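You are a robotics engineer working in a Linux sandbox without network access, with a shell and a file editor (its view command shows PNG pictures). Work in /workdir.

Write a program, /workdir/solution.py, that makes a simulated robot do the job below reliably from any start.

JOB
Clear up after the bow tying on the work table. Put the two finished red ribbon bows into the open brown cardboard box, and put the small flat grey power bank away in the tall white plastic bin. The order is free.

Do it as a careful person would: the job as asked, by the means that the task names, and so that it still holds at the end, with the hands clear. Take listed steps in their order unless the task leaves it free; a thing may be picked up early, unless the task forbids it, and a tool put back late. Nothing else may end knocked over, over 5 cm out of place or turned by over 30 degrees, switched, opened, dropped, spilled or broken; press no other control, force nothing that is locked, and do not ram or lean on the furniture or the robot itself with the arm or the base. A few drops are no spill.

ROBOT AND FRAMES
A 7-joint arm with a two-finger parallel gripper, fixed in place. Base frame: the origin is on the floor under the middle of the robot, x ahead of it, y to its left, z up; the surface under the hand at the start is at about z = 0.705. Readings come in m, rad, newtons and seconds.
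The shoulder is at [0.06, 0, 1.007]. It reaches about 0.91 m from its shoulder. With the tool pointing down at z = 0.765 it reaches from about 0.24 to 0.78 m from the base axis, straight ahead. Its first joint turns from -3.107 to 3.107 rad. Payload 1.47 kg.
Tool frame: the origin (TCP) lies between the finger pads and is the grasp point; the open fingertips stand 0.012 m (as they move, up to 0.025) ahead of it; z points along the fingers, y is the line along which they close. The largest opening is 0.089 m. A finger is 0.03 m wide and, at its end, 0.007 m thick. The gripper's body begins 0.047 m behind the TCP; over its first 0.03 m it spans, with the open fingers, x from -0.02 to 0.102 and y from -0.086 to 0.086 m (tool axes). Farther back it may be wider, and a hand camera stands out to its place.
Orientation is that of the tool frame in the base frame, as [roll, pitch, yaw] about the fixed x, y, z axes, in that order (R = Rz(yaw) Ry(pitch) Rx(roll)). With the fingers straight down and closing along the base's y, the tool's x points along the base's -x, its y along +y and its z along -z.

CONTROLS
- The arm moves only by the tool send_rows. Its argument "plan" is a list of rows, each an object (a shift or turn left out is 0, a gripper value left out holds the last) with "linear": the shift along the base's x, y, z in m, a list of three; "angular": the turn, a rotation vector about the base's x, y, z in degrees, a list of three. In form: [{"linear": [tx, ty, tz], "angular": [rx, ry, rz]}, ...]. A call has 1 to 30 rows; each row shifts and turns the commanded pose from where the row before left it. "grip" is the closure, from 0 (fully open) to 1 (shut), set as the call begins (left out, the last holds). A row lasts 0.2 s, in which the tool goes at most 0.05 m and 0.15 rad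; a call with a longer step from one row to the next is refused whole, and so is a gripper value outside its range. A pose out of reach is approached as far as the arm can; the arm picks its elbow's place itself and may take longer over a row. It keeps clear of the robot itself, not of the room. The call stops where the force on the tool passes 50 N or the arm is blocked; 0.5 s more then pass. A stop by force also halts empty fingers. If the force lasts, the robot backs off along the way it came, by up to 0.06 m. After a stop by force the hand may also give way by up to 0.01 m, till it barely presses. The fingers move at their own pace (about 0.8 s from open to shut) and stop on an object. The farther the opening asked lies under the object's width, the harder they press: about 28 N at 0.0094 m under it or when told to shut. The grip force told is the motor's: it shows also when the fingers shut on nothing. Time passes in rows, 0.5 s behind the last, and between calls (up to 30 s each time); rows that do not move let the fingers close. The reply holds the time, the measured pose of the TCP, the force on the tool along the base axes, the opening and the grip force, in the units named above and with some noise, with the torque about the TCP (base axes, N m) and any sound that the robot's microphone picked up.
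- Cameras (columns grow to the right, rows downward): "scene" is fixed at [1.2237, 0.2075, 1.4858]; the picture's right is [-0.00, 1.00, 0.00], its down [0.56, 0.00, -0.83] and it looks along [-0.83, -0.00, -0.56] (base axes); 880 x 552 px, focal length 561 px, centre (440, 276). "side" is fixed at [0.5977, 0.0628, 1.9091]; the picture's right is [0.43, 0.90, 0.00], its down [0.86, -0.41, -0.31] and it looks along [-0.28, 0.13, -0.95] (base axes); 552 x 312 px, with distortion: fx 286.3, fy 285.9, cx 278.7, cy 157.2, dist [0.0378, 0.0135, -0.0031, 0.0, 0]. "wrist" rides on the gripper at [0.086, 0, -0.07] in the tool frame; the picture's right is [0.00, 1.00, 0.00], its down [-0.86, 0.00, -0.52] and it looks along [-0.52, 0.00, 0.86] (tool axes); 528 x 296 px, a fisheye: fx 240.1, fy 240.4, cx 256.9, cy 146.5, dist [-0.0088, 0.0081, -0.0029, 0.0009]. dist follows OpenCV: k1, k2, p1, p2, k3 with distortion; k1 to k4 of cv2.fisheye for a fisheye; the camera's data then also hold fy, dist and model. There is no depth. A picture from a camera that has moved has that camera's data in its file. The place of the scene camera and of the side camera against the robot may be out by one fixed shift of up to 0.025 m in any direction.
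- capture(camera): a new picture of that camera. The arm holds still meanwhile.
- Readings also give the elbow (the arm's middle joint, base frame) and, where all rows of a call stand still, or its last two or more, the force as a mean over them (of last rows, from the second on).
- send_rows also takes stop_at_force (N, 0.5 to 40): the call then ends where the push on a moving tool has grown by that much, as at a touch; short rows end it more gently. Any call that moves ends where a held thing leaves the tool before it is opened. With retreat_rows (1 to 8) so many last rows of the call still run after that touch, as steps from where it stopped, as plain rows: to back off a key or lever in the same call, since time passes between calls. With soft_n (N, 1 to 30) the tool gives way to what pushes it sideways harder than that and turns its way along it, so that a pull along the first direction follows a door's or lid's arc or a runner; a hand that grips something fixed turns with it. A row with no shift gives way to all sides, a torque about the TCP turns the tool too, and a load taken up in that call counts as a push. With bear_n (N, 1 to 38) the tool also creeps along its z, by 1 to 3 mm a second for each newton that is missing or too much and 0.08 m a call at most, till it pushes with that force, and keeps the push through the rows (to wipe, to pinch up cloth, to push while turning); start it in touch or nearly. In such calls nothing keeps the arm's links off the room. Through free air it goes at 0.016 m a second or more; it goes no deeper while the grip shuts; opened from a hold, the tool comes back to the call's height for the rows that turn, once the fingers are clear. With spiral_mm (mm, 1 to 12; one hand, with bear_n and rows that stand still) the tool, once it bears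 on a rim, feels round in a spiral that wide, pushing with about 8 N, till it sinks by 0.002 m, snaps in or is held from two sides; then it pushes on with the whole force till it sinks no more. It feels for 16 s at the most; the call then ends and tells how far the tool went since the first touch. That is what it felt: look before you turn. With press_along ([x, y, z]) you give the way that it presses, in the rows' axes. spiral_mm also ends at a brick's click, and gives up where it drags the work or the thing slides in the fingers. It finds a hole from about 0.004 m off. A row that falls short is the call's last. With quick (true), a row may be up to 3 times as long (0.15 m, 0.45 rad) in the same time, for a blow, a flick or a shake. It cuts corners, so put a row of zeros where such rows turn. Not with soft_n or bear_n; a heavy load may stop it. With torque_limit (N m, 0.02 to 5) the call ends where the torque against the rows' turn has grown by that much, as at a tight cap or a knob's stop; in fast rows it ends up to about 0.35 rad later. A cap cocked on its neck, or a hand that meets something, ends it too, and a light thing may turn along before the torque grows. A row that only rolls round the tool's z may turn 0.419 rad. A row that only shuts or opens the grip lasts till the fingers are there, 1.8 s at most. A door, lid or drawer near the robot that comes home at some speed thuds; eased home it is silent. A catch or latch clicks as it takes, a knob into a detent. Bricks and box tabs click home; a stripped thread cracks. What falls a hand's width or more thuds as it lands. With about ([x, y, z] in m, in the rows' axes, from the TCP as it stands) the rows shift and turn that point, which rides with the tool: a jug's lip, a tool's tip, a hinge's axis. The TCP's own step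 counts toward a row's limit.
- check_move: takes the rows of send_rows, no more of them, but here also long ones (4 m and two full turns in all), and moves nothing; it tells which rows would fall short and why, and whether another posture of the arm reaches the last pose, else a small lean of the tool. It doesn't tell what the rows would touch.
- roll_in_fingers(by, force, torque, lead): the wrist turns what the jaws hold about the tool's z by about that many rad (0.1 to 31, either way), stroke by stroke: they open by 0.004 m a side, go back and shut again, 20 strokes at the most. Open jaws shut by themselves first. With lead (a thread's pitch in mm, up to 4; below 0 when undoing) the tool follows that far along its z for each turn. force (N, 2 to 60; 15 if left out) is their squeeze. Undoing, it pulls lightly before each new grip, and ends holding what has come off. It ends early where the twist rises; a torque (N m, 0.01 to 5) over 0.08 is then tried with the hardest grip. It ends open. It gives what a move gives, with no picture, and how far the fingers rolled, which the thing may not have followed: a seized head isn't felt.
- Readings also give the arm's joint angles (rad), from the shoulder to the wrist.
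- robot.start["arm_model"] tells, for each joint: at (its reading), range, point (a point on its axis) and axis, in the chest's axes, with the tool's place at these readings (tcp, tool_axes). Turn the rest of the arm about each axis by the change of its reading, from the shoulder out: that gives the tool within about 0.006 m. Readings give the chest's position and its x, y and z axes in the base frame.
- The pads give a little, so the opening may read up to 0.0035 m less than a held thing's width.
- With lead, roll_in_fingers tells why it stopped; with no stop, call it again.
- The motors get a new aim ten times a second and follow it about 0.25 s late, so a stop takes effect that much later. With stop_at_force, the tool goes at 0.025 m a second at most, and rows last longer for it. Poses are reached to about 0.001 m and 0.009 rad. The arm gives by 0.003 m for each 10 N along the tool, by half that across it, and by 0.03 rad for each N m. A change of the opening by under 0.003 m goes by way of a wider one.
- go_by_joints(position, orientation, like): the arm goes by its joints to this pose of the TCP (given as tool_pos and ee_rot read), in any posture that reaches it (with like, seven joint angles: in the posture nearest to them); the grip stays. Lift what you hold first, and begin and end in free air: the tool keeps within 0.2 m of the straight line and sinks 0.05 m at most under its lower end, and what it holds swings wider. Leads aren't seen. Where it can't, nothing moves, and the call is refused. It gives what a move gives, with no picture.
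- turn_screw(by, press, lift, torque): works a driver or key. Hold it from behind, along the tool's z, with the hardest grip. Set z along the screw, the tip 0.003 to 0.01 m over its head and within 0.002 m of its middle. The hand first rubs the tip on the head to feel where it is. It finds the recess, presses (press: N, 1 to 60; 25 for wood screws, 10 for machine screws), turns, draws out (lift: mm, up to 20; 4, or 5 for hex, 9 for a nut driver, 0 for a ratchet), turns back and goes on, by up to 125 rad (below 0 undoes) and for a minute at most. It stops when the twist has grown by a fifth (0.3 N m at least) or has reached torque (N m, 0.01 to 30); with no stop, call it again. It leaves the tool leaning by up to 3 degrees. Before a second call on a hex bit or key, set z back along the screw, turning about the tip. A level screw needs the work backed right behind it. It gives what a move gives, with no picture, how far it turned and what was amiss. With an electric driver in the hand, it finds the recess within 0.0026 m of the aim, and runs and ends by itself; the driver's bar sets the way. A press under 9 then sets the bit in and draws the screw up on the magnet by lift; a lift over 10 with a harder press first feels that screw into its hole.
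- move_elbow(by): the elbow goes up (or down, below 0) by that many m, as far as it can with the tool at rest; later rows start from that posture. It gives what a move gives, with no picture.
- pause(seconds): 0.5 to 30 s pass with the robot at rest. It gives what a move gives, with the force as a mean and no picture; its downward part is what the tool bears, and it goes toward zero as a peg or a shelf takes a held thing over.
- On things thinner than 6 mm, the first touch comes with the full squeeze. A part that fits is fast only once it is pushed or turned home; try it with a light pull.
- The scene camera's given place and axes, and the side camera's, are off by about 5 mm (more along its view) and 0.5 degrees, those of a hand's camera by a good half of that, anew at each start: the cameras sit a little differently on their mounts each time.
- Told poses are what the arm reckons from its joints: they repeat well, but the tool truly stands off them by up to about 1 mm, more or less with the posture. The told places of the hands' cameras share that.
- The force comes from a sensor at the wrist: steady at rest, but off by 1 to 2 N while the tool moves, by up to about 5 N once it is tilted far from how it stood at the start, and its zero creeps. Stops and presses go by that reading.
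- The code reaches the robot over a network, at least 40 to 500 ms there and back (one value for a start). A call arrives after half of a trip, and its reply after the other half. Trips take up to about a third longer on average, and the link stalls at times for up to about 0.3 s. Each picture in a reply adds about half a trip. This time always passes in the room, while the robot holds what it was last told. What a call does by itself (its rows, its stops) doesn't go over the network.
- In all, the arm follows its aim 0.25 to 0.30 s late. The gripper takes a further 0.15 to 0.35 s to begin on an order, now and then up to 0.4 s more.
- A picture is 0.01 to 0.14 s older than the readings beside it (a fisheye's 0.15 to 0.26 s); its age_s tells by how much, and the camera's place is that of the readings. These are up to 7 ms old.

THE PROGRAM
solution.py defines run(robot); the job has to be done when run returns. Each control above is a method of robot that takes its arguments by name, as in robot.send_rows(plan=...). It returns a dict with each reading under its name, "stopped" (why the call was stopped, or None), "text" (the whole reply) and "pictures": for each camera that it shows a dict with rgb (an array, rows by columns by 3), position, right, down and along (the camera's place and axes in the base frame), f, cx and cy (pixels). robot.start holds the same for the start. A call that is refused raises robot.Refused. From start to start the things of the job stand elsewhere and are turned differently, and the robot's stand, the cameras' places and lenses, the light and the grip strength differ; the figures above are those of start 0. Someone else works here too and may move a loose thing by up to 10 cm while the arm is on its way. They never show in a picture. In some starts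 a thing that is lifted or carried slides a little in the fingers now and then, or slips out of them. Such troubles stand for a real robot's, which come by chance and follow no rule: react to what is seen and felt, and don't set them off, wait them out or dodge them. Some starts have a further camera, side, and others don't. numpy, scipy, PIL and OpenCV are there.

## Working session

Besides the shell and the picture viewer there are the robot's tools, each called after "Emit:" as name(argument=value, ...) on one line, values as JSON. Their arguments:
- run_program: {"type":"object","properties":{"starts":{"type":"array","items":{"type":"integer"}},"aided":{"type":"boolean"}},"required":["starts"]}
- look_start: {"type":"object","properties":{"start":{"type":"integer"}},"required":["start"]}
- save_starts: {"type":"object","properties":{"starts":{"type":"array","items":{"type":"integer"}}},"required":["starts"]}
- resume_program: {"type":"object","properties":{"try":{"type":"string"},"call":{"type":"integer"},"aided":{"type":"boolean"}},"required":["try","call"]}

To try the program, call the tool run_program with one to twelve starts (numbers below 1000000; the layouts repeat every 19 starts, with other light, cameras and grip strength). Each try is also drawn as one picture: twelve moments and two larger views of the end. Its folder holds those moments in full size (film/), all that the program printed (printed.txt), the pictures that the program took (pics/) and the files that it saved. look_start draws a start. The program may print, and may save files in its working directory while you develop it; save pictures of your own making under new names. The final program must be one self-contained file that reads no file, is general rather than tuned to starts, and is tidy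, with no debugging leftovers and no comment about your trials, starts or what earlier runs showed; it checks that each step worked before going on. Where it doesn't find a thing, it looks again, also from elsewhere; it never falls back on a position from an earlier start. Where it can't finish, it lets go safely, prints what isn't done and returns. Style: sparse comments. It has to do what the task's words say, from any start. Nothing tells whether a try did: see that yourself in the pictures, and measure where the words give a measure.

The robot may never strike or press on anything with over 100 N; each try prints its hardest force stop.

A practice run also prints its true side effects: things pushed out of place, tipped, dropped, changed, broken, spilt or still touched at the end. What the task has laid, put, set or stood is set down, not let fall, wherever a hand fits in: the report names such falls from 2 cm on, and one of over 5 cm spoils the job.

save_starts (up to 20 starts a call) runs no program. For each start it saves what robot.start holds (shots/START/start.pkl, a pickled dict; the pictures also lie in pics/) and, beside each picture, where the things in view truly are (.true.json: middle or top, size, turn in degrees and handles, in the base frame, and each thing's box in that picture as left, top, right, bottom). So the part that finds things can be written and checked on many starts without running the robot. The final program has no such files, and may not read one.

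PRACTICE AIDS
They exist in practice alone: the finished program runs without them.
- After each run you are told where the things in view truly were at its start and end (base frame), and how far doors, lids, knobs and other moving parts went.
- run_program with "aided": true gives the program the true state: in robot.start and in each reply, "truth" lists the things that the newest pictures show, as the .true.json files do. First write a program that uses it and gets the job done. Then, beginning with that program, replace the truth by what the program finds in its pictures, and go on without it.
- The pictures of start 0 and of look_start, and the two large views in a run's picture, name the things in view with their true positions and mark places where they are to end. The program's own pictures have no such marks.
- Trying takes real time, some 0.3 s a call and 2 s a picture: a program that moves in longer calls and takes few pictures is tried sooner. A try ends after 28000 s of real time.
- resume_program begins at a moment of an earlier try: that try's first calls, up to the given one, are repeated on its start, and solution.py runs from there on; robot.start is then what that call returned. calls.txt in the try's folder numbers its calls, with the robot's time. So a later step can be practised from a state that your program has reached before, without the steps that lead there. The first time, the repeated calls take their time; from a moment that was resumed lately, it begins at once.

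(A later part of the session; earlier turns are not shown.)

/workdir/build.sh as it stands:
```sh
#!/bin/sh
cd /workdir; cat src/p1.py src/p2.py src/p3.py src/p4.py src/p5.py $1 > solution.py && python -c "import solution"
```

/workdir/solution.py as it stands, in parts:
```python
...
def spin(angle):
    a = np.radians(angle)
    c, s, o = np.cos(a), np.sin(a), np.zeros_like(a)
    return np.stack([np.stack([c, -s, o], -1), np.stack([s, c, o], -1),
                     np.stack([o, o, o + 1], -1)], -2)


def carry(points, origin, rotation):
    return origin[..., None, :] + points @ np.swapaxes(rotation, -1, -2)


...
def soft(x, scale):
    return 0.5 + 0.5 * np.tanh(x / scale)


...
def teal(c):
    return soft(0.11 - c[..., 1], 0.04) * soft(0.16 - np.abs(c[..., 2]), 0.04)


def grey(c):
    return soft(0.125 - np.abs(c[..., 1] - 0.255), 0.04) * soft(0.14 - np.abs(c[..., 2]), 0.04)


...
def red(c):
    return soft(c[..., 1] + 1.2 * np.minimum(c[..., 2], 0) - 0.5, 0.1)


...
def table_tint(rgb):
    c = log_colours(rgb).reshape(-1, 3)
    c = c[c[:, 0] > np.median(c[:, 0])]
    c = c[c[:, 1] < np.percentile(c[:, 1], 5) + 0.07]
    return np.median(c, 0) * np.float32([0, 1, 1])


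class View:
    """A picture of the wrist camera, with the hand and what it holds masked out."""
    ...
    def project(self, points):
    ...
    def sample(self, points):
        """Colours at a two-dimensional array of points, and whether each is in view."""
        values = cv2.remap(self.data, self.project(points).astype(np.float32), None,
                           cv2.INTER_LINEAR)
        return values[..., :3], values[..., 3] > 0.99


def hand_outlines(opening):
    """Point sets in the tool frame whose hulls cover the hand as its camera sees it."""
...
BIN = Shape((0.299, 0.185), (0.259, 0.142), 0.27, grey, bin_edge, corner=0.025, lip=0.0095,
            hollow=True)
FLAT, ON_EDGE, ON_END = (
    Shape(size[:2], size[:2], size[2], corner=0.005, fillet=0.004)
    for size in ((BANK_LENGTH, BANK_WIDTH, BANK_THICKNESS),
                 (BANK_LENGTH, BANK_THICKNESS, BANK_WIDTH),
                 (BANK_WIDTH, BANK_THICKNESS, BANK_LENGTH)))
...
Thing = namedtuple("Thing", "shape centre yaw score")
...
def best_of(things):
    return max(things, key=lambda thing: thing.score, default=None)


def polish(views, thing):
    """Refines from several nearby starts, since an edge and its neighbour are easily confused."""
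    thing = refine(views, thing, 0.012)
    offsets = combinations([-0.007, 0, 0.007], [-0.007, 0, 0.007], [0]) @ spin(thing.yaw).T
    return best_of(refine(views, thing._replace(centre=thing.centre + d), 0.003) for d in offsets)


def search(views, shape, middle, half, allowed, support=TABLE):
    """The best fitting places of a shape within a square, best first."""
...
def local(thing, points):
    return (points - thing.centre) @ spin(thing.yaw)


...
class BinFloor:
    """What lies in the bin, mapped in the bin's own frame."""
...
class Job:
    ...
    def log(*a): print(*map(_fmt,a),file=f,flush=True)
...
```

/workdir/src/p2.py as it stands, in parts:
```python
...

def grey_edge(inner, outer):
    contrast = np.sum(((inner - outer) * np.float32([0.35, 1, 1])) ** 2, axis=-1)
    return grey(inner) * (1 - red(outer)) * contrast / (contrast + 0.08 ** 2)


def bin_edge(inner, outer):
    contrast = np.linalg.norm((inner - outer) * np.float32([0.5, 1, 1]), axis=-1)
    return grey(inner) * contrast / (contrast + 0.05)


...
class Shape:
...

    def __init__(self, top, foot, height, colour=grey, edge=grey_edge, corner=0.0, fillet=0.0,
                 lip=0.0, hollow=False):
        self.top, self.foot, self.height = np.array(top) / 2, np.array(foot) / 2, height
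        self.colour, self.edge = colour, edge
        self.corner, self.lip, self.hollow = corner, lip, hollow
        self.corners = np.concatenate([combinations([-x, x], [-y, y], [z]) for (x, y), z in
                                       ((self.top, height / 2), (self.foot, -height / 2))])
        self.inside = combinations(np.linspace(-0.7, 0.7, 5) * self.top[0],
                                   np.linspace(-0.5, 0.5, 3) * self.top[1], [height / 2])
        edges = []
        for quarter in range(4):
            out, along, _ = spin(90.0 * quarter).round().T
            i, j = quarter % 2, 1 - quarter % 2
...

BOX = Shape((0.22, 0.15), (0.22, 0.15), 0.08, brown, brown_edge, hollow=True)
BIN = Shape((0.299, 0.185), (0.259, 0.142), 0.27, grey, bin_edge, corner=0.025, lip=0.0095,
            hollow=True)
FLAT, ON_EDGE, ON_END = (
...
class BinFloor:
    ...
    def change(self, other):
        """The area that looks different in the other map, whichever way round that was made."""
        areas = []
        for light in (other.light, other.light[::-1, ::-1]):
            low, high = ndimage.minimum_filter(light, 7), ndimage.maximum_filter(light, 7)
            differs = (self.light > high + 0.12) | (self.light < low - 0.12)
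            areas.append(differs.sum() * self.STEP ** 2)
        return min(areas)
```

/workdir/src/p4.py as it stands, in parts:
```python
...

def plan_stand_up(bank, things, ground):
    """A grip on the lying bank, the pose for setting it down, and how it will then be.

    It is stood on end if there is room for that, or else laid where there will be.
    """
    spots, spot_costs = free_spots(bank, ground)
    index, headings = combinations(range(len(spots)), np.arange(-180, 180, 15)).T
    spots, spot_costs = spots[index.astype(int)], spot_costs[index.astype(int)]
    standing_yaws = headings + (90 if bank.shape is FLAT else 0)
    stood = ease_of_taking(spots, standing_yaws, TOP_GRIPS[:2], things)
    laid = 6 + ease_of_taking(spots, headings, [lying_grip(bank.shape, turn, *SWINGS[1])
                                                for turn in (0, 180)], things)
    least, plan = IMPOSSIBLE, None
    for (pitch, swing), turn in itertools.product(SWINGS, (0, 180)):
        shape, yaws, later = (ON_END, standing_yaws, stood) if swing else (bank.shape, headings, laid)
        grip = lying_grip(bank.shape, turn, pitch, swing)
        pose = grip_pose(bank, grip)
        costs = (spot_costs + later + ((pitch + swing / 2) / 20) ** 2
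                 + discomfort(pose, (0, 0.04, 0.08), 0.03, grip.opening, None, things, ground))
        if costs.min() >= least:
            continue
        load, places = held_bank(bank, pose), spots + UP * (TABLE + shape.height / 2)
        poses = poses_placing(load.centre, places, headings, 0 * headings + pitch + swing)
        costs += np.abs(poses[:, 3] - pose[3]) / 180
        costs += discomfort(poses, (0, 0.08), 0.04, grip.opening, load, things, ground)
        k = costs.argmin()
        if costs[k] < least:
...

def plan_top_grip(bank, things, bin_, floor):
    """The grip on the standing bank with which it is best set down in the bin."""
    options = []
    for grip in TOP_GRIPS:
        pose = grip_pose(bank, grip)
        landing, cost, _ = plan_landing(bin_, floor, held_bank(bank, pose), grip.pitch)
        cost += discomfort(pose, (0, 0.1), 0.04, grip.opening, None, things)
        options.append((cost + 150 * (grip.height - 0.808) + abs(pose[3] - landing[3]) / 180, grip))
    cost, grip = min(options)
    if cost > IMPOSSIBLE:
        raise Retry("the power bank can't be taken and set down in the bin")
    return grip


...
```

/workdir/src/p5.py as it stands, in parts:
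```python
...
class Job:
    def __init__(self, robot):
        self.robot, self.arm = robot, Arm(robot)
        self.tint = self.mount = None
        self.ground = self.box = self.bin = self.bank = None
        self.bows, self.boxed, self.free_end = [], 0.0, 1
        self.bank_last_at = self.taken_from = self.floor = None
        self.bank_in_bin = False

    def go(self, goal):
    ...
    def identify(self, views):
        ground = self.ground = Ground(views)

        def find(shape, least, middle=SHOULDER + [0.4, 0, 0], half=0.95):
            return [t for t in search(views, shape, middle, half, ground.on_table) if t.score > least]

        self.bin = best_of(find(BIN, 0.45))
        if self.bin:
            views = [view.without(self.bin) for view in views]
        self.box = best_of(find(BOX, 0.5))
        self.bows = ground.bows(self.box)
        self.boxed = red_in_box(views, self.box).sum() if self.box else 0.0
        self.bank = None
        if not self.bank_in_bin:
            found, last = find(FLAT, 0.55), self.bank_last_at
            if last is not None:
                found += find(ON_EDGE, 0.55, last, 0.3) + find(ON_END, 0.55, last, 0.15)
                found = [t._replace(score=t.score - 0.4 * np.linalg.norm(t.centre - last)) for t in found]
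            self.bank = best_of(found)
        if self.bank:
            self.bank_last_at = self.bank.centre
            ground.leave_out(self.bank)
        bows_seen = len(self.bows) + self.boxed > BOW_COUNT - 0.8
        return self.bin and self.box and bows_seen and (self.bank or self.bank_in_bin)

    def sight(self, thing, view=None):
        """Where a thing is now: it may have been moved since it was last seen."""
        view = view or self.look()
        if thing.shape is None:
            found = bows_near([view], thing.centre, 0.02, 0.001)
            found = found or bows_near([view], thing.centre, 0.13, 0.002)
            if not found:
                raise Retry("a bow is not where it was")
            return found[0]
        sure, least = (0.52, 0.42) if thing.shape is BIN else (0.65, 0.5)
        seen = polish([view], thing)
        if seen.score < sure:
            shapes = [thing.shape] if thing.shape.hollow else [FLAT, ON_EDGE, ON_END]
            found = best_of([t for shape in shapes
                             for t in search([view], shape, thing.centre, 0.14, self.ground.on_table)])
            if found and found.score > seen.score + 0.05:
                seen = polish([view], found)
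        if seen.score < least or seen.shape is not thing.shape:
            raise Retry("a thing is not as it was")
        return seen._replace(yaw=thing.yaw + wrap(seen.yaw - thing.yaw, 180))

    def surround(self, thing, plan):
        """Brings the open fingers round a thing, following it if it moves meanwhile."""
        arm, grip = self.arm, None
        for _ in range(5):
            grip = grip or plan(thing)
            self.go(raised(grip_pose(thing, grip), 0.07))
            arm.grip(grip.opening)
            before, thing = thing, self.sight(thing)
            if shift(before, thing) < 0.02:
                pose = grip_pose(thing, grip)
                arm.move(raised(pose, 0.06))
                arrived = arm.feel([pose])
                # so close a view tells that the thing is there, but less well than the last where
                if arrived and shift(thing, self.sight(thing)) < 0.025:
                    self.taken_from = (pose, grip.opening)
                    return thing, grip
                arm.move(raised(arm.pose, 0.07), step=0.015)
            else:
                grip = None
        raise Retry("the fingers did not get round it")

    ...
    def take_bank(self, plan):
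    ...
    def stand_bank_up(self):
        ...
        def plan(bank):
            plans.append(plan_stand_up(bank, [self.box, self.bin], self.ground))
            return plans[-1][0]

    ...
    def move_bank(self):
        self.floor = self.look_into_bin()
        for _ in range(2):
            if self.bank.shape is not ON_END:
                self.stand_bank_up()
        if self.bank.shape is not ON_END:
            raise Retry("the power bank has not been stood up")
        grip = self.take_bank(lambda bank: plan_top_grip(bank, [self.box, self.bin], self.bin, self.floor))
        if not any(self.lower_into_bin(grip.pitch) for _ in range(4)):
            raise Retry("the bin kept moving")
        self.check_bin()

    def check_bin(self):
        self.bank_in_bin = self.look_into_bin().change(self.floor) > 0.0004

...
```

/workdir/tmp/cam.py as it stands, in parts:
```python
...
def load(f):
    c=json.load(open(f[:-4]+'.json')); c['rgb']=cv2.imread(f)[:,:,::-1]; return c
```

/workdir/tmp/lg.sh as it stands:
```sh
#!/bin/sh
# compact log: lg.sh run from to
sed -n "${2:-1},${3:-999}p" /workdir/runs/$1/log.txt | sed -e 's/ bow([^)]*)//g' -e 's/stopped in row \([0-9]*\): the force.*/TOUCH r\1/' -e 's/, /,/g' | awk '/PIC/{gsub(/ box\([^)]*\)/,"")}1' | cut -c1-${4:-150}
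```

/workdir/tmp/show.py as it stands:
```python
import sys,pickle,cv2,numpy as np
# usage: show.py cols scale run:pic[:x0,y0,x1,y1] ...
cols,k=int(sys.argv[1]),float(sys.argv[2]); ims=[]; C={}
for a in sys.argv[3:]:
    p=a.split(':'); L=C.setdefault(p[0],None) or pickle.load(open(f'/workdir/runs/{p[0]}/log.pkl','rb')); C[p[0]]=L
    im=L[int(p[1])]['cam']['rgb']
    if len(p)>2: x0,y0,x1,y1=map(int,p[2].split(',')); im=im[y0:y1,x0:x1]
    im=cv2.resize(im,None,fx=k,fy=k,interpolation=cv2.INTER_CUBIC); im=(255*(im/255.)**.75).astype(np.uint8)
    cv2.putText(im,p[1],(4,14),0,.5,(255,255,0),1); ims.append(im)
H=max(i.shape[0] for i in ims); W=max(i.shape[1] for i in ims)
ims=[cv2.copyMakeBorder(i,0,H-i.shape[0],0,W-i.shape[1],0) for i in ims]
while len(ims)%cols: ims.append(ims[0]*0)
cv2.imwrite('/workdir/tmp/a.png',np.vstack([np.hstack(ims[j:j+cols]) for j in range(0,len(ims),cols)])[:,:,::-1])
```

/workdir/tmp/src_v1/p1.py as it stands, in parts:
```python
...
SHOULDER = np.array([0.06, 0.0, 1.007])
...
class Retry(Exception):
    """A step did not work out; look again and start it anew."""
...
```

View /workdir/runs/017_start38/film.png

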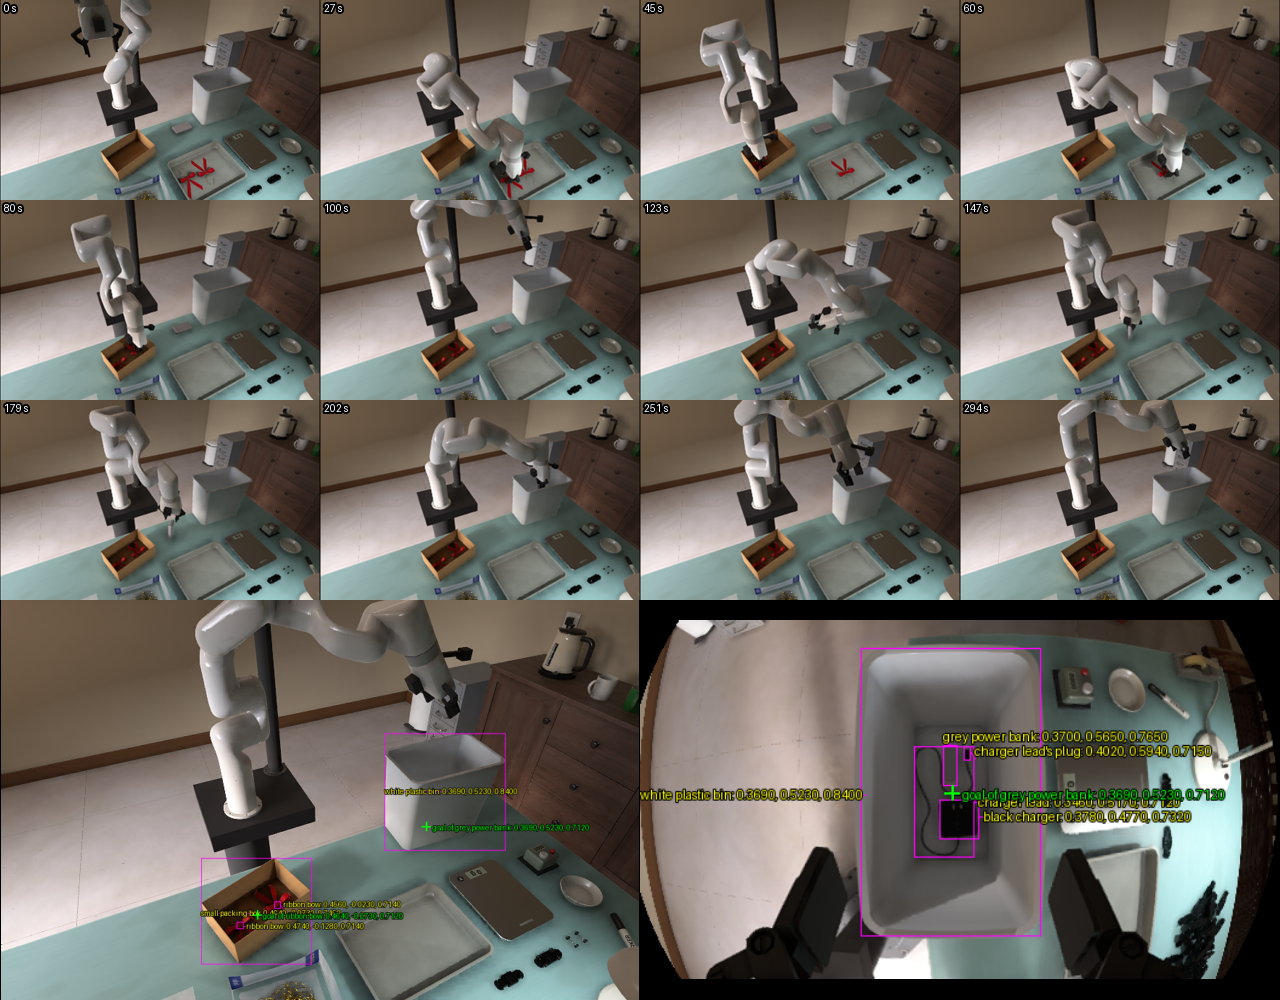

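```bash
cd /workdir && tmp/lg.sh 017_start41 55 100; grep -n -E "identify|RETRY|sight" runs/017_start41/log.txt | cut -c1-160 | tail -22; python tmp/show.py 3 1 017_start38:{14,25,26,33} 017_start41:{14,15}
```

```text
 42 PIC 11 bank(0.300 0.270 0.715 y90.0 t0) bin(0.290 0.663 0.840 y94.0 t0)
box_is_beneath True
 43 t95 n1 [0.339,-0.073,0.752] h-50 p-0 F [0.2,0.1,0.2] w0.0304 g0 q [-5,-3,-10,166,-1,17,35]  
 44 t98 n13 [0.34,-0.073,0.873] h-50 p-0 F [-0.2,-0.2,0.1] w0.0304 g0 q [-7,-29,-8,160,-5,48,38]  
move_bow done
 45 t100 n1 [0.34,-0.073,0.872] h-50 p-0 F [-0.1,-0.3,-0.1] w0.0887 g0 q [-7,-29,-8,160,-5,48,38]  
 46 t104 n14 [0.438,0.034,1.2] h5 p31 F [-0.3,0.0,0.2] w0.0887 g0 q [13,-40,-5,125,-6,64,5]  
 47 PIC 12 bank(0.300 0.270 0.715 y90.0 t0) bin(0.290 0.663 0.840 y94.0 t0)
 48 t108 n15 [0.324,0.424,1.179] h58 p31 F [0.1,-0.1,0.0] w0.0887 g0 q [40,-19,15,112,7,55,-5]  
 49 PIC 13 bank(0.300 0.270 0.715 y90.0 t0) bin(0.290 0.663 0.840 y94.0 t0)
identify BIN(0.285 0.664 97 s0.60) BOX(0.381 -0.114 129 s0.81) FLAT(0.299 0.270 90 s0.87) [] boxed 1.422 mount [0.001,0.001,-0.001]
 50 t115 n1 [0.325,0.424,1.179] h58 p31 F [0.0,-0.2,0.0] w0.0887 g0 q [40,-19,15,112,7,55,-5]  
 51 t118 n10 [0.29,0.62,1.14] h97 p31 F [0.2,-0.1,-0.1] w0.0887 g0 q [48,18,21,78,11,58,-34]  
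 52 PIC 14 bank(0.300 0.270 0.715 y90.0 t0) bin(0.290 0.663 0.840 y94.0 t0)
sight BIN(0.289 0.664 93 s0.63) shift 0.01145
plan_stand_up Grip(0 -35 0.025 0.732 0.08) [0.398,0.375,0.786,120.0,55.0] END(0.389 0.390 210 s1.00)
 53 t123 n18 [0.3,0.295,0.803] h90 p-35 F [-0.3,0.6,0.1] w0.0887 g0 q [49,22,12,118,-21,73,-17]  
 54 t124 n1 [0.299,0.295,0.803] h90 p-35 F [-0.3,0.4,0.0] w0.0800 g0 q [49,22,12,119,-21,73,-17]  
 55 PIC 15 bank(0.300 0.270 0.715 y90.0 t0) bin(0.290 0.663 0.840 y94.0 t0)
RETRY in sight a thing is not as it was
RETRY in surround a thing is not as it was
RETRY in stand_bank_up a thing is not as it was
RETRY in move_bank a thing is not as it was
 56 t128 n10 [0.3,0.295,0.883] h90 p-35 F [-0.6,0.4,-0.2] w0.0800 g0 q [49,13,13,116,-19,83,-20]  
recover done
 57 t130 n1 [0.3,0.295,0.883] h90 p-35 F [-0.6,0.5,-0.2] w0.0887 g0 q [49,13,13,116,-19,83,-20]  
 58 t134 n20 [0.438,0.033,1.2] h5 p31 F [-0.1,-0.3,-0.2] w0.0887 g0 q [15,-40,-6,125,-7,65,5]  
 59 PIC 16 bank(0.300 0.270 0.715 y90.0 t0) bin(0.290 0.663 0.840 y94.0 t0)
 60 t138 n15 [0.324,0.424,1.18] h58 p31 F [0.1,-0.1,0.2] w0.0887 g0 q [40,-18,14,112,8,55,-6]  
 61 PIC 17 bank(0.300 0.270 0.715 y90.0 t0) bin(0.290 0.663 0.840 y94.0 t0)
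identify BIN(0.290 0.665 93 s0.62) BOX(0.380 -0.114 129 s0.82) FLAT(0.299 0.270 90 s0.87) [] boxed 1.414 mount [0.001,0.001,-0.001]
 62 t145 n1 [0.325,0.424,1.18] h58 p31 F [0.2,-0.2,-0.1] w0.0887 g0 q [40,-18,14,112,8,55,-6]  
 63 t148 n10 [0.292,0.62,1.14] h92 p31 F [0.3,-0.3,-0.4] w0.0887 g0 q [48,17,21,80,8,56,-28]  
 64 PIC 18 bank(0.300 0.270 0.715 y90.0 t0) bin(0.290 0.663 0.840 y94.0 t0)
sight BIN(0.288 0.664 93 s0.63) shift 0.00386
plan_stand_up Grip(0 -35 0.025 0.732 0.08) [0.398,0.375,0.786,120.0,55.0] END(0.389 0.390 210 s1.00)
 65 t154 n18 [0.3,0.295,0.802] h90 p-35 F [-0.4,0.4,0.0] w0.0887 g0 q [49,22,12,119,-21,73,-16]  
 66 t155 n1 [0.299,0.295,0.802] h90 p-35 F [-0.3,0.3,-0.1] w0.0800 g0 q [49,22,12,119,-21,73,-16]  
 67 PIC 19 bank(0.300 0.270 0.715 y90.0 t0) bin(0.290 0.663 0.840 y94.0 t0)
RETRY in sight a thing is not as it was
RETRY in surround a thing is not as it was
RETRY in stand_bank_up a thing is not as it was
RETRY in move_bank a thing is not as it was
 68 t159 n10 [0.299,0.295,0.882] h90 p-35 F [-0.4,0.4,-0.5] w0.0800 g0 q [49,14,13,116,-19,84,-20]  
recover done
 69 t160 n1 [0.299,0.295,0.882] h90 p-35 F [-0.3,0.6,-0.4] w0.0887 g0 q [49,14,13,116,-19,84,-20]  
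124:RETRY in surround a thing is not as it was
125:RETRY in stand_bank_up a thing is not as it was
126:RETRY in move_bank a thing is not as it was
134:identify BIN(0.290 0.664 93 s0.61) BOX(0.381 -0.115 129 s0.82) FLAT(0.299 0.270 90 s0.87) [] boxed 1.413 mount [0.001, 0.001, -0.001]
138:sight BIN(0.289 0.664 93 s0.63) shift 0.002041
143:RETRY in sight a thing is not as it was
144:RETRY in surround a thing is not as it was
145:RETRY in stand_bank_up a thing is not as it was
146:RETRY in move_bank a thing is not as it was
154:identify BIN(0.287 0.664 96 s0.60) BOX(0.380 -0.115 129 s0.82) FLAT(0.299 0.270 90 s0.87) [] boxed 1.398 mount [0.001, 0.001, -0.001]
158:sight BIN(0.289 0.664 94 s0.63) shift 0.008789
163:RETRY in sight a thing is not as it was
164:RETRY in surround a thing is not as it was
165:RETRY in stand_bank_up a thing is not as it was
166:RETRY in move_bank a thing is not as it was
174:identify BIN(0.289 0.665 94 s0.63) BOX(0.381 -0.115 129 s0.82) FLAT(0.299 0.270 90 s0.87) [] boxed 1.4 mount [0.001, 0.001, -0.001]
178:sight BIN(0.289 0.664 93 s0.62) shift 0.001584
183:RETRY in sight a thing is not as it was
184:RETRY in surround a thing is not as it was
185:RETRY in stand_bank_up a thing is not as it was
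186:RETRY in move_bank a thing is not as it was
194:identify BIN(0.289 0.665 93 s0.62) BOX(0.381 -0.115 129 s0.82) FLAT(0.300 0.270 90 s0.87) [] boxed 1.422 mount [0.001, 0.001, -0.001]
```

View /workdir/tmp/a.png

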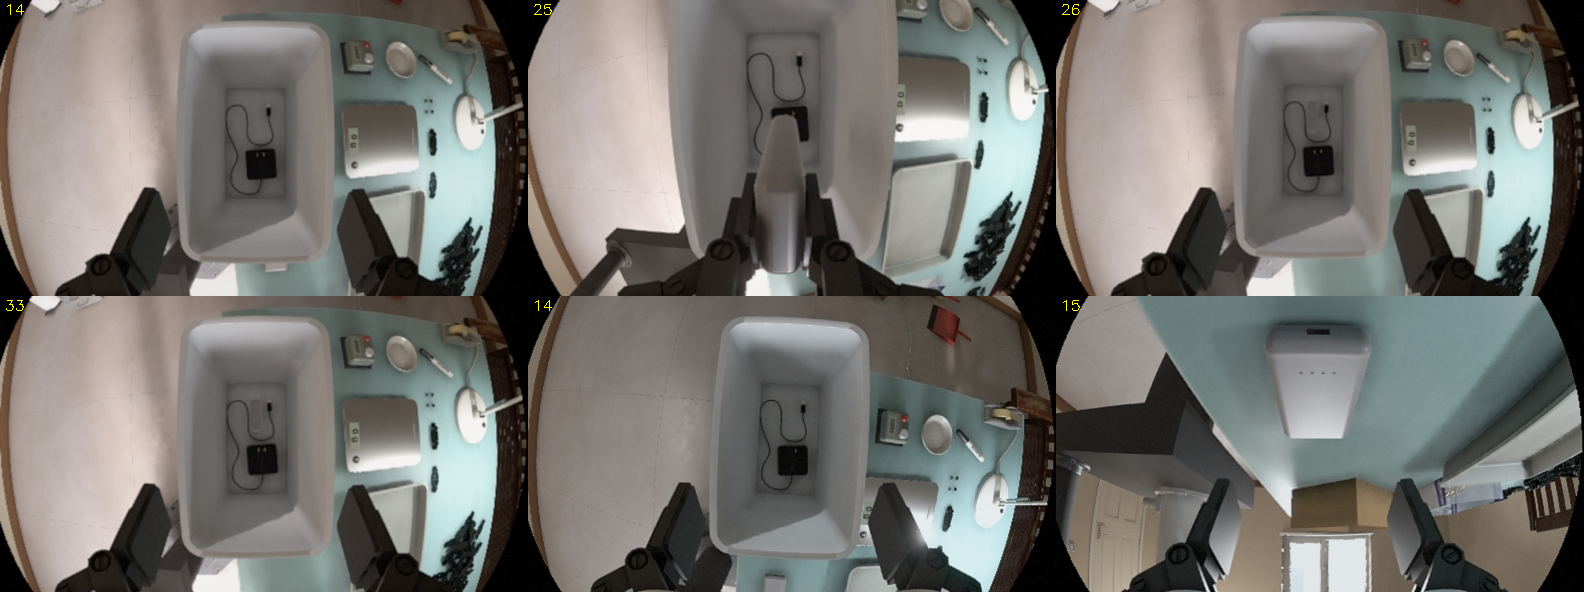

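```bash
cd /workdir && cat > tmp/lv.py <<'E'
import sys,pickle; sys.path.insert(0,'/workdir')
from solution import *
from PIL import Image
class Run:
    def __init__(s,name):
        s.name=name; s.L=pickle.load(open(f'/workdir/runs/{name}/log.pkl','rb'))
        s.tint=table_tint(s.L[0]['cam']['rgb'])
        import re
        m=re.search(r'mount (\[.*\])',open(f'/workdir/runs/{name}/log.txt').read()); s.mount=np.array(eval(m.group(1))) if m else np.zeros(3)
    def view(s,k,load=None):
        e=s.L[k]; r=e['reply']; ax=Rotation.from_euler('xyz',r['ee_rot']).as_matrix(); pos=np.array(r['tool_pos'])
        cam=dict(e['cam']); cam['position']=np.asarray(cam['position'])-ax@s.mount
        h=hand_outlines(r['width'])+([load.corners] if load else [])
        return View(cam,s.tint,[carry(p,pos,ax) for p in h])
    def truth(s,k,word):
        return [t for t in s.L[k]['truth'] if t['name'].endswith(word)]
def draw(v,things,scale=2):
    im=cv2.resize((255*(v.camera['rgb']/255.)**.75).astype(np.uint8),None,fx=scale,fy=scale,interpolation=cv2.INTER_CUBIC)
    for t in things:
        for p in v.project(carry(t.shape.points,t.centre,spin(t.yaw))): cv2.circle(im,tuple(((p+.5)*scale).astype(int).tolist()),1,(255,0,255),-1)
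    return im
def save(ims,cols=2):
    while len(ims)%cols: ims.append(ims[0]*0)
    cv2.imwrite('/workdir/tmp/a.png',np.vstack([np.hstack(ims[j:j+cols]) for j in range(0,len(ims),cols)])[:,:,::-1])
E
cat > tmp/t7.py <<'E'
from lv import *
R=Run('017_start41'); v=R.view(15)
t=Thing(FLAT,np.array([.3,.27,.715]),90.,1)
p=polish([v],t); print(p[1:],R.tint)
c,s=v.sample(carry(FLAT.inside,t.centre[None],spin(np.array([90.])))); print(c[0,1::3].round(2),grey(c)[0,1::3].round(2))
for u,w in ((200,60),(320,60),(255,15),(255,40),(255,155),(215,120),(300,120),(255,60),(255,100),(255,135)): print(u,w,v.data[w,u].round(2))
g=(np.dstack([teal(v.data),grey(v.data),teal(v.data)*0])*255).astype(np.uint8)
save([draw(v,[p]),cv2.resize(g,None,fx=2,fy=2)],1)
E
cd tmp && python t7.py
```

```text
(array([0.29904, 0.26294, 0.715  ]), np.float64(89.0177866369186), 0.5063458746985683) [ 0.         -0.21114564  0.00123119]
[[5.32 0.19 0.01]
 [5.24 0.2  0.02]
 [5.13 0.21 0.02]
 [5.01 0.21 0.02]
 [4.89 0.21 0.02]] [0.96 0.97 0.98 0.98 0.98]
200 60 [ 4.39  0.04 -0.01  1.  ]
320 60 [ 4.58 -0.01  0.    1.  ]
255 15 [ 4.29 -0.03 -0.01  1.  ]
255 40 [4.06 0.15 0.02 1.  ]
255 155 [ 4.63  0.02 -0.03  1.  ]
215 120 [ 4.71  0.11 -0.01  1.  ]
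300 120 [ 4.7   0.04 -0.01  1.  ]
255 60 [4.9  0.21 0.03 1.  ]
255 100 [5.06 0.21 0.02 1.  ]
255 135 [5.32 0.2  0.02 1.  ]
```

View /workdir/tmp/a.png

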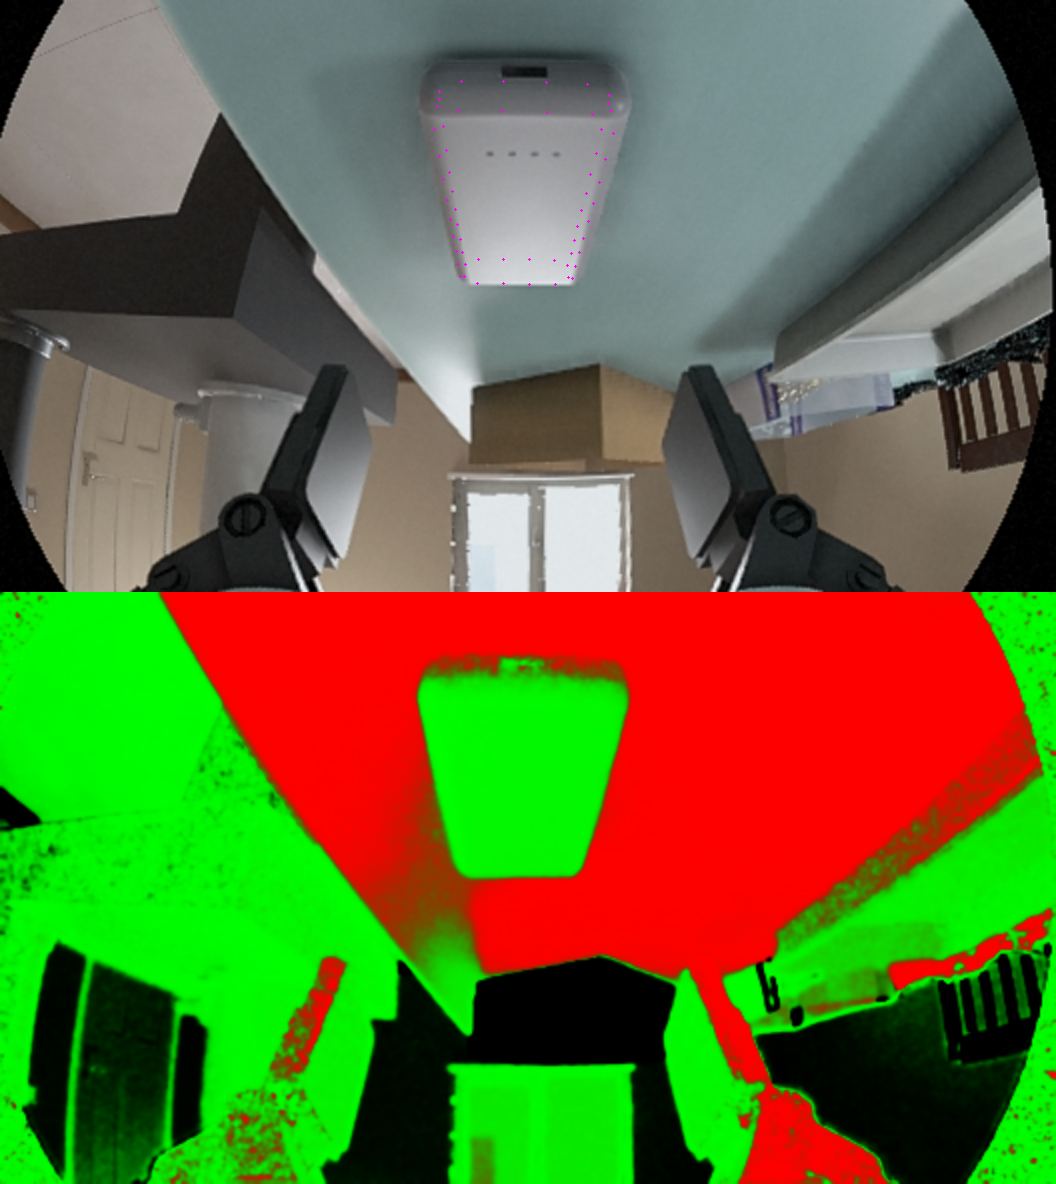

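```bash
cd /workdir/tmp && cat > t8.py <<'E'
from lv import *
import solution as S
def e0(inner, outer):
    contrast = np.sum(((inner - outer) * np.float32([0.35, 1, 1])) ** 2, axis=-1)
    return grey(inner) * (1 - red(outer)) * contrast / (contrast + 0.08 ** 2)
def e1(inner, outer):
    contrast = np.sum(((inner - outer) * np.float32([0.35, 1, 1])) ** 2, axis=-1)
    tinted = teal(outer) * teal(inner) * soft(inner[..., 1] - outer[..., 1] - 0.03, 0.03)
    return np.maximum(grey(inner), tinted) * (1 - red(outer)) * contrast / (contrast + 0.08 ** 2)
def e2(inner, outer):
    contrast = np.sum(((inner - outer) * np.float32([0.35, 1, 1])) ** 2, axis=-1)
    return np.minimum(grey(inner)+teal(inner)*soft(inner[..., 1] - outer[..., 1] - 0.02, 0.03),1) * (1 - red(outer)) * contrast / (contrast + 0.08 ** 2)
cases=[('017_start41',15,FLAT,90),('017_start41',19,FLAT,90),('017_start38',15,FLAT,90),('017_start38',16,FLAT,90),('017_start38',17,ON_END,135),('017_start38',18,ON_END,135),('017_start38',22,ON_END,135),('013_start39',13,FLAT,90),('013_start39',14,FLAT,90),('013_start39',15,FLAT,90),('013_start39',16,FLAT,90)]
C={}
for n,k,sh,yaw in cases:
    R=C.setdefault(n,None) or Run(n); C[n]=R; v=R.view(k); t=R.truth(k,'bank')[0]; c=np.array(t['centre'])
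    if sh is FLAT: yaw=t['yaw']
    out=[]
    for e in (e0,e1,e2):
        for s in (FLAT,ON_EDGE,ON_END): s.edge=e
        p=polish([v],Thing(sh,c,float(yaw),1)); d=local(Thing(sh,c,float(yaw),1),p.centre)*1e3
        riv=[best_of(search([v],s,c,.14,lambda p:p[...,0]>.2)) for s in (FLAT,ON_EDGE,ON_END) if s is not sh]
        out.append('(%4.1f %4.1f %4.1f s%.2f r%s)'%(d[0],d[1],p.yaw-yaw,p.score,' '.join('%.2f'%(r.score if r else 0) for r in riv)))
    print(n,k,'z%.2f'%R.L[k]['reply']['tool_pos'][2],*out)
E
python t8.py
cat > t9.py <<'E'
from lv import *
def fl(R,k):
    v=R.view(k); t=R.truth(k,'bin')[0]; b=polish([v],Thing(BIN,np.array(t['centre']),float(t['yaw']),1)); return BinFloor(v,b)
def ch(a,b,tol,w):
    low, high = ndimage.minimum_filter(b.light, w), ndimage.maximum_filter(b.light, w)
    return ((a.light > high + tol) | (a.light < low - tol)).sum()*4
A=Run('017_start38'); B=Run('017_start41')
a=[fl(A,k) for k in (14,21,26,33)]; b=[fl(B,k) for k in (14,18,22,26,30)]
for tol,w in ((.12,7),(.06,7),(.06,5),(.04,5),(.04,7)):
    print(tol,w,'same',[ch(a[1],a[0],tol,w)]+[ch(x,b[0],tol,w) for x in b[1:]],'bank',[ch(a[i],a[j],tol,w) for i in (2,3) for j in (0,1)])
save([cv2.resize(np.clip(128+200*x.light,0,255).astype(np.uint8),None,fx=4,fy=4)[...,None].repeat(3,2) for x in a+b[:2]],6)
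E
python t9.py
```

```text
017_start41 15 z0.80 (-7.1  1.0 -1.0 s0.51 r0.60 0.26) (-3.6  0.8 -0.9 s0.71 r0.60 0.31) (-3.4  0.1 -0.1 s0.76 r0.61 0.34)
017_start41 19 z0.80 (-11.5  0.2 -0.5 s0.39 r0.51 0.23) (-4.0  0.5 -0.9 s0.70 r0.56 0.24) (-3.5 -0.0  0.0 s0.76 r0.56 0.26)
017_start38 15 z0.80 ( 1.8  1.5  0.0 s0.90 r0.56 0.37) ( 0.9  1.5  0.0 s0.90 r0.56 0.37) ( 2.1  1.5  0.0 s0.90 r0.57 0.37)
017_start38 16 z0.73 (-0.1  2.7 -0.5 s0.76 r0.24 0.26) ( 3.6  2.7 -0.5 s0.77 r0.25 0.19) ( 3.2  0.8  0.4 s0.81 r0.26 0.26)
017_start38 17 z0.88 ( 0.4  1.9 -0.9 s0.76 r0.57 0.63) ( 3.2  1.9  0.0 s0.72 r0.57 0.63) ( 2.5  1.8 -0.9 s0.79 r0.58 0.63)
017_start38 18 z0.81 ( 2.0  1.2 -0.0 s0.66 r0.43 0.72) ( 2.2  1.6 -0.9 s0.70 r0.38 0.72) ( 2.3  1.7 -0.0 s0.77 r0.38 0.72)
017_start38 22 z0.88 ( 0.4  1.9 -0.9 s0.77 r0.58 0.59) ( 3.2  1.9 -1.8 s0.74 r0.58 0.59) ( 2.6  1.9 -1.8 s0.80 r0.58 0.60)
013_start39 13 z0.80 (-5.3 -0.2 -0.5 s0.81 r0.50 0.22) (-4.2 -0.5  0.0 s0.80 r0.50 0.24) (-4.4 -0.6  0.0 s0.84 r0.51 0.25)
013_start39 14 z0.75 (-15.7 -0.6  5.1 s0.81 r0.10 0.10) (-15.7 -0.6  5.1 s0.81 r0.12 0.10) (-16.6 -0.8  5.1 s0.83 r0.13 0.13)
013_start39 15 z0.80 (-2.0 -1.2  0.0 s0.89 r0.11 0.30) (-0.7 -1.1  0.0 s0.89 r0.14 0.35) (-1.4 -1.2  0.0 s0.90 r0.16 0.41)
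013_start39 16 z1.20 ( 1.6  2.2  0.0 s0.88 r0.27 0.43) ( 1.7  2.3  0.0 s0.88 r0.27 0.44) ( 1.5  2.5  0.0 s0.88 r0.31 0.46)
0.12 7 same [np.int64(0), np.int64(8), np.int64(68), np.int64(11080), np.int64(11048)] bank [np.int64(740), np.int64(356), np.int64(944), np.int64(848)]
0.06 7 same [np.int64(32), np.int64(108), np.int64(168), np.int64(14308), np.int64(14328)] bank [np.int64(2136), np.int64(1980), np.int64(2012), np.int64(1804)]
0.06 5 same [np.int64(116), np.int64(236), np.int64(364), np.int64(17476), np.int64(17496)] bank [np.int64(2760), np.int64(2732), np.int64(2648), np.int64(2572)]
0.04 5 same [np.int64(304), np.int64(532), np.int64(728), np.int64(18852), np.int64(18880)] bank [np.int64(3588), np.int64(3504), np.int64(3372), np.int64(3412)]
0.04 7 same [np.int64(156), np.int64(272), np.int64(332), np.int64(15420), np.int64(15408)] bank [np.int64(2704), np.int64(2636), np.int64(2492), np.int64(2592)]
```

View /workdir/tmp/a.png

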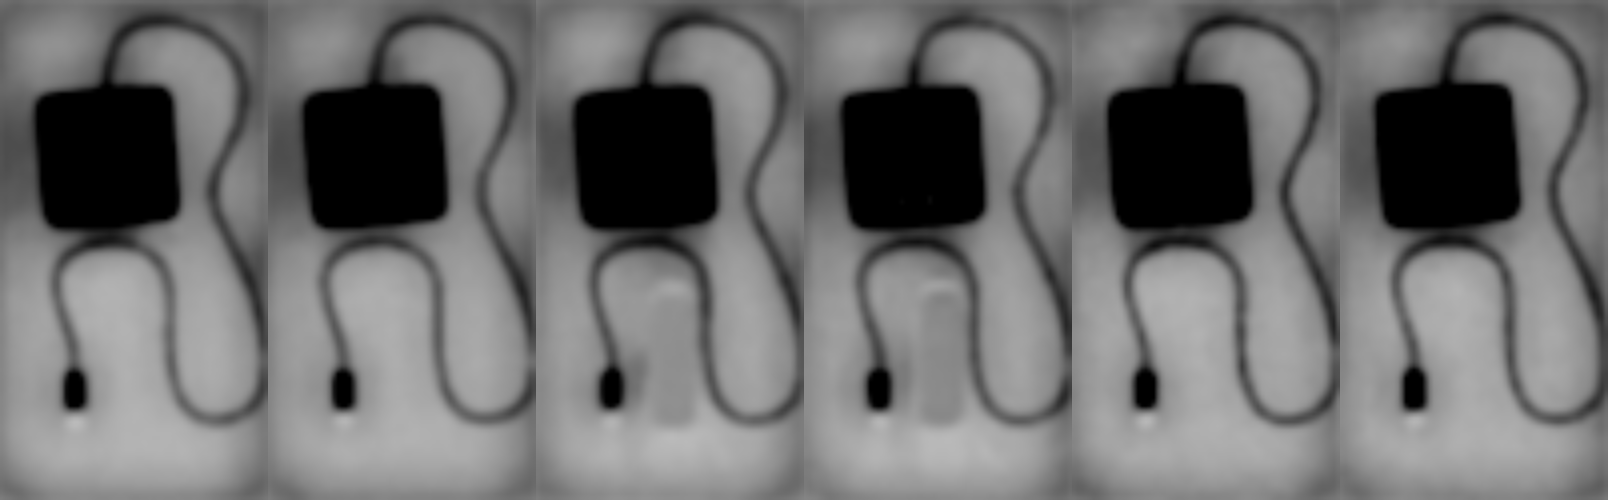

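```bash
cd /workdir && cat > tmp/ed.py <<'E'
def sub(f,a,b,n=1):
    s=open(f).read(); assert s.count(a)>=1,(f,a); open(f,'w').write(s.replace(a,b) if n==0 else s.replace(a,b,n))
def cut(f,a,b,new):
    s=open(f).read(); i=s.index(a); j=s.index(b,i+1) if b else len(s); open(f,'w').write(s[:i]+new+s[j:])
p1,p2,p3,p4,p5=('/workdir/src/p%d.py'%k for k in (1,2,3,4,5))
E
cd tmp && python - <<'E'
from ed import *
cut(p2,'def grey_edge','def bin_edge','''def grey_edge(inner, outer):
    contrast = np.sum(((inner - outer) * np.float32([0.35, 1, 1])) ** 2, axis=-1)
    # side faces take on some of the table's colour
    tinted = teal(inner) * soft(inner[..., 1] - outer[..., 1] - 0.02, 0.03)
    return np.minimum(grey(inner) + tinted, 1) * (1 - red(outer)) * contrast / (contrast + 0.08 ** 2)


''')
sub(p2,'''    def __init__(self, top, foot, height, colour=grey, edge=grey_edge, corner=0.0, fillet=0.0,
                 lip=0.0, hollow=False):''','''    def __init__(self, top, foot, height, colour=grey, edge=grey_edge, least_score=0.55,
                 corner=0.0, fillet=0.0, lip=0.0, hollow=False):''')
sub(p2,"self.colour, self.edge = colour, edge\n","self.colour, self.edge, self.least_score = colour, edge, least_score\n")
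sub(p2,"brown, brown_edge, hollow=True","brown, brown_edge, 0.5, hollow=True")
sub(p2,"grey, bin_edge, corner=0.025, lip=0.0095,\n            hollow","grey, bin_edge, 0.43, corner=0.025,\n            lip=0.0095, hollow")
sub(p2,"(self.light > high + 0.12) | (self.light < low - 0.12)","(self.light > high + 0.06) | (self.light < low - 0.06)")
sub(p5,"> 0.0004","> 0.0007")
cut(p5,"        def find(shape","        self.bin = best_of",'''        def find(shape, middle=SHOULDER + [0.4, 0, 0], half=0.95):
            found = search(views, shape, middle, half, ground.on_table)
            return [thing for thing in found if thing.score > shape.least_score]

''')
sub(p5,"find(BIN, 0.45)","find(BIN)"); sub(p5,"find(BOX, 0.5)","find(BOX)"); sub(p5,"find(FLAT, 0.55)","find(FLAT)")
sub(p5,"find(ON_EDGE, 0.55, last","find(ON_EDGE, last"); sub(p5,"find(ON_END, 0.55, last","find(ON_END, last")
cut(p5,"        sure, least =","        return seen._replace",'''        seen = polish([view], thing)
        if seen.score < thing.shape.least_score + 0.12:
            found = best_of(search([view], thing.shape, thing.centre, 0.14, self.ground.on_table))
            if found and found.score > seen.score + 0.05:
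                seen = polish([view], found)
        if seen.score < thing.shape.least_score:
            raise Retry("a thing is not as it was")
''')
# vary the grip after a failure
sub(p4,"def plan_stand_up(bank, things, ground):","def plan_stand_up(bank, things, ground, tried):")
sub(p4,"costs = (spot_costs + later + ((pitch + swing / 2) / 20) ** 2\n","costs = (spot_costs + later + ((pitch + swing / 2) / 20) ** 2 + 2 * tried.count(grip) ** 2\n")
sub(p4,"def plan_top_grip(bank, things, bin_, floor):","def plan_top_grip(bank, things, bin_, floor, tried):")
sub(p4,"        options.append((cost + 150","        cost += 0.5 * tried.count(grip) ** 2\n        options.append((cost + 150")
sub(p5,"plan_stand_up(bank, [self.box, self.bin], self.ground)","plan_stand_up(bank, [self.box, self.bin], self.ground, self.tried)")
sub(p5,"grip = self.take_bank(lambda bank: plan_top_grip(bank, [self.box, self.bin], self.bin, self.floor))","grip = self.take_bank(\n            lambda bank: plan_top_grip(bank, [self.box, self.bin], self.bin, self.floor, self.tried))")
sub(p5,"            grip = grip or plan(thing)\n","            if grip is None:\n                grip = plan(thing)\n                self.tried.append(grip)\n")
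sub(p5,"        self.bank_in_bin = False\n","        self.bank_in_bin, self.tried = False, []\n")
E
cd .. && ./build.sh tmp/debug.py && cat tmp/t2.py && cat tmp/surv.py
```

```text
exec(open('tmp/surv.py').read())
def err(t,T,off=0): return '%.2f e%3.0f %3.0f'%(t.score,1e3*np.linalg.norm(t.centre[:2]-T['centre'][:2]),wrap(t.yaw-T['yaw']-off,180))
def rival(f,T,off=0): 
    r=[t.score for t in f if np.linalg.norm(t.centre[:2]-T['centre'][:2])>.03 or abs(wrap(t.yaw-T['yaw']-off,180))>20]; return ' r%.2f'%(r[0] if r else 0)
def bows_true(T):
    p=np.array(T['grey power bank'][0]['centre'])
    return [dict(centre=(p+[.286,-.133,-.002]).tolist(),yaw=96),dict(centre=(p+[.299,-.04,-.002]).tolist(),yaw=-94)]
if __name__=='__main__':
  for i in range(int(sys.argv[1]),int(sys.argv[2])):
    L,T=surv(i); t0=time.time(); tint=table_tint(L[0]['cam']['rgb']); V=[mk(e,tint) for e in L]; g=Ground(V[:2]); o=[]; W=V[:2]
    for shape,n,off in ((BOX,'small packing box',90),(BIN,'white plastic bin',0),(FLAT,'grey power bank',0)):
        f=search(W,shape,np.array([.5,.2]),.75,g.on_table)
        o.append(err(f[0],T[n][0],off)+rival(f,T[n][0],off) if f else 'none')
        if shape is BIN and f: o.append(err(refine(V[2:],f[0],.012),T[n][0])); W=[v.without(f[0]) for v in W]
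    o.append(' '.join((lambda t:'%.2f(%.2f %.2f)'%(t.score,*(t.centre-T[n][0]['centre'])[:2]))(search(W,sh,np.array([.5,.2]),.75,g.on_table)[0]) for sh in (ON_EDGE,ON_END)))
    b=[]
    o.append(' '.join(min((err(x,t) for t in bows_true(T)),key=lambda s:float(s[6:9])) for x in b))
    print(i,np.round(tint[1:].astype(float),2),' | '.join(o),'%.1fs'%(time.time()-t0))
import sys,time,glob,pickle; sys.path.insert(0,'tmp')
import numpy as np
exec(open('src/p1.py').read()+open('src/p2.py').read()+open('src/p3.py').read())
def mk(e,tint):
    r=e['reply']; R=Rotation.from_euler('xyz',r['ee_rot']).as_matrix()
    return View(e['cam'],tint,[carry(h,np.array(r['tool_pos']),R) for h in hand_outlines(r['width'])])
def surv(i):
    L=pickle.load(open(glob.glob(f'runs/01[123]_start{i}/log.pkl')[0],'rb')); T={}
    for e in L:
        for t in e['truth']: T.setdefault(t['name'],{})[tuple(t['centre'])]=t
    return L,{k:list(v.values()) for k,v in T.items()}
def draw(view,thing,im,col,k=3):
    sh=thing.shape; P=carry(sh.corners,thing.centre,spin(thing.yaw)); 
    for a,b in ((0,1),(1,3),(3,2),(2,0),(4,5),(5,7),(7,6),(6,4),(0,4),(1,5),(2,6),(3,7)):
        uv=(view.project(P[a]+(P[b]-P[a])*np.linspace(0,1,12)[:,None])+.5)*k
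        cv2.polylines(im,[uv.astype(np.int32)],False,col,1)
def big(view,k=3): return cv2.resize(view.camera['rgb'],None,fx=k,fy=k,interpolation=cv2.INTER_CUBIC)
def crop(im,view,p,k=3,w=200):
    u,v=(view.project(np.array(p,float))*k).astype(int); im=cv2.copyMakeBorder(im,w,w,w,w,0); 
    u=np.clip(u,0,im.shape[1]-2*w); v=np.clip(v,0,im.shape[0]-2*w); return im[v:v+2*w,u:u+2*w]
```

```bash
cd /workdir && sed -i 's/runs\/01\[123\]_/runs\/01[12]_/' tmp/surv.py && (OMP_NUM_THREADS=1 python tmp/t2.py 38 48 > tmp/o1 & OMP_NUM_THREADS=1 python tmp/t2.py 48 57 > tmp/o2; wait; cat tmp/o1 tmp/o2 | cut -d'|' -f4-5 | nl -v38)
```

```text
    38	 0.89 e  3   0 r0.50 | 0.54(0.38 0.05) 0.38(0.51 -0.48) 
    39	 0.86 e  7   0 r0.38 | 0.65(0.38 -0.12) 0.50(-0.10 -0.26) 
    40	 0.85 e  4   0 r0.34 | 0.67(0.39 -0.13) 0.77(-0.11 -0.24) 
    41	 0.88 e  1   0 r0.31 | 0.66(0.39 -0.12) 0.46(0.01 0.04) 
    42	 0.86 e  8   0 r0.28 | 0.63(0.39 -0.12) 0.47(0.00 0.03) 
    43	 0.88 e  4   0 r0.37 | 0.63(0.38 -0.12) 0.48(0.22 0.42) 
    44	 0.87 e  1   0 r0.38 | 0.65(0.39 -0.12) 0.60(0.59 -0.55) 
    45	 0.89 e  1   0 r0.39 | 0.73(0.39 -0.12) 0.58(0.00 0.00) 
    46	 0.80 e  5  -1 r0.41 | 0.67(0.38 -0.12) 0.47(-0.00 -0.00) 
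    47	 0.89 e  1   0 r0.36 | 0.65(0.38 -0.11) 0.34(0.01 0.01) 
    48	 0.87 e  6   2 r0.61 | 0.65(0.24 -0.34) 0.53(0.24 -0.32) 
    49	 0.87 e  1  -1 r0.31 | 0.63(0.39 -0.12) 0.47(0.22 0.42) 
    50	 0.88 e  4   2 r0.38 | 0.61(0.38 0.05) 0.43(0.00 0.00) 
    51	 0.85 e 10   2 r0.33 | 0.61(0.38 0.05) 0.52(-0.10 -0.31) 
    52	 0.89 e  5   0 r0.28 | 0.73(0.39 -0.12) 0.46(0.61 -0.57) 
    53	 0.89 e  3   0 r0.35 | 0.66(0.38 0.05) 0.47(-0.00 -0.00) 
    54	 0.87 e  1   0 r0.38 | 0.64(0.39 -0.12) 0.41(-0.09 -0.27) 
    55	 0.88 e  1   0 r0.35 | 0.66(0.38 0.04) 0.39(-0.00 0.05) 
    56	 0.88 e  7   2 r0.41 | 0.65(0.24 -0.35) 0.59(0.58 -0.54) 
```

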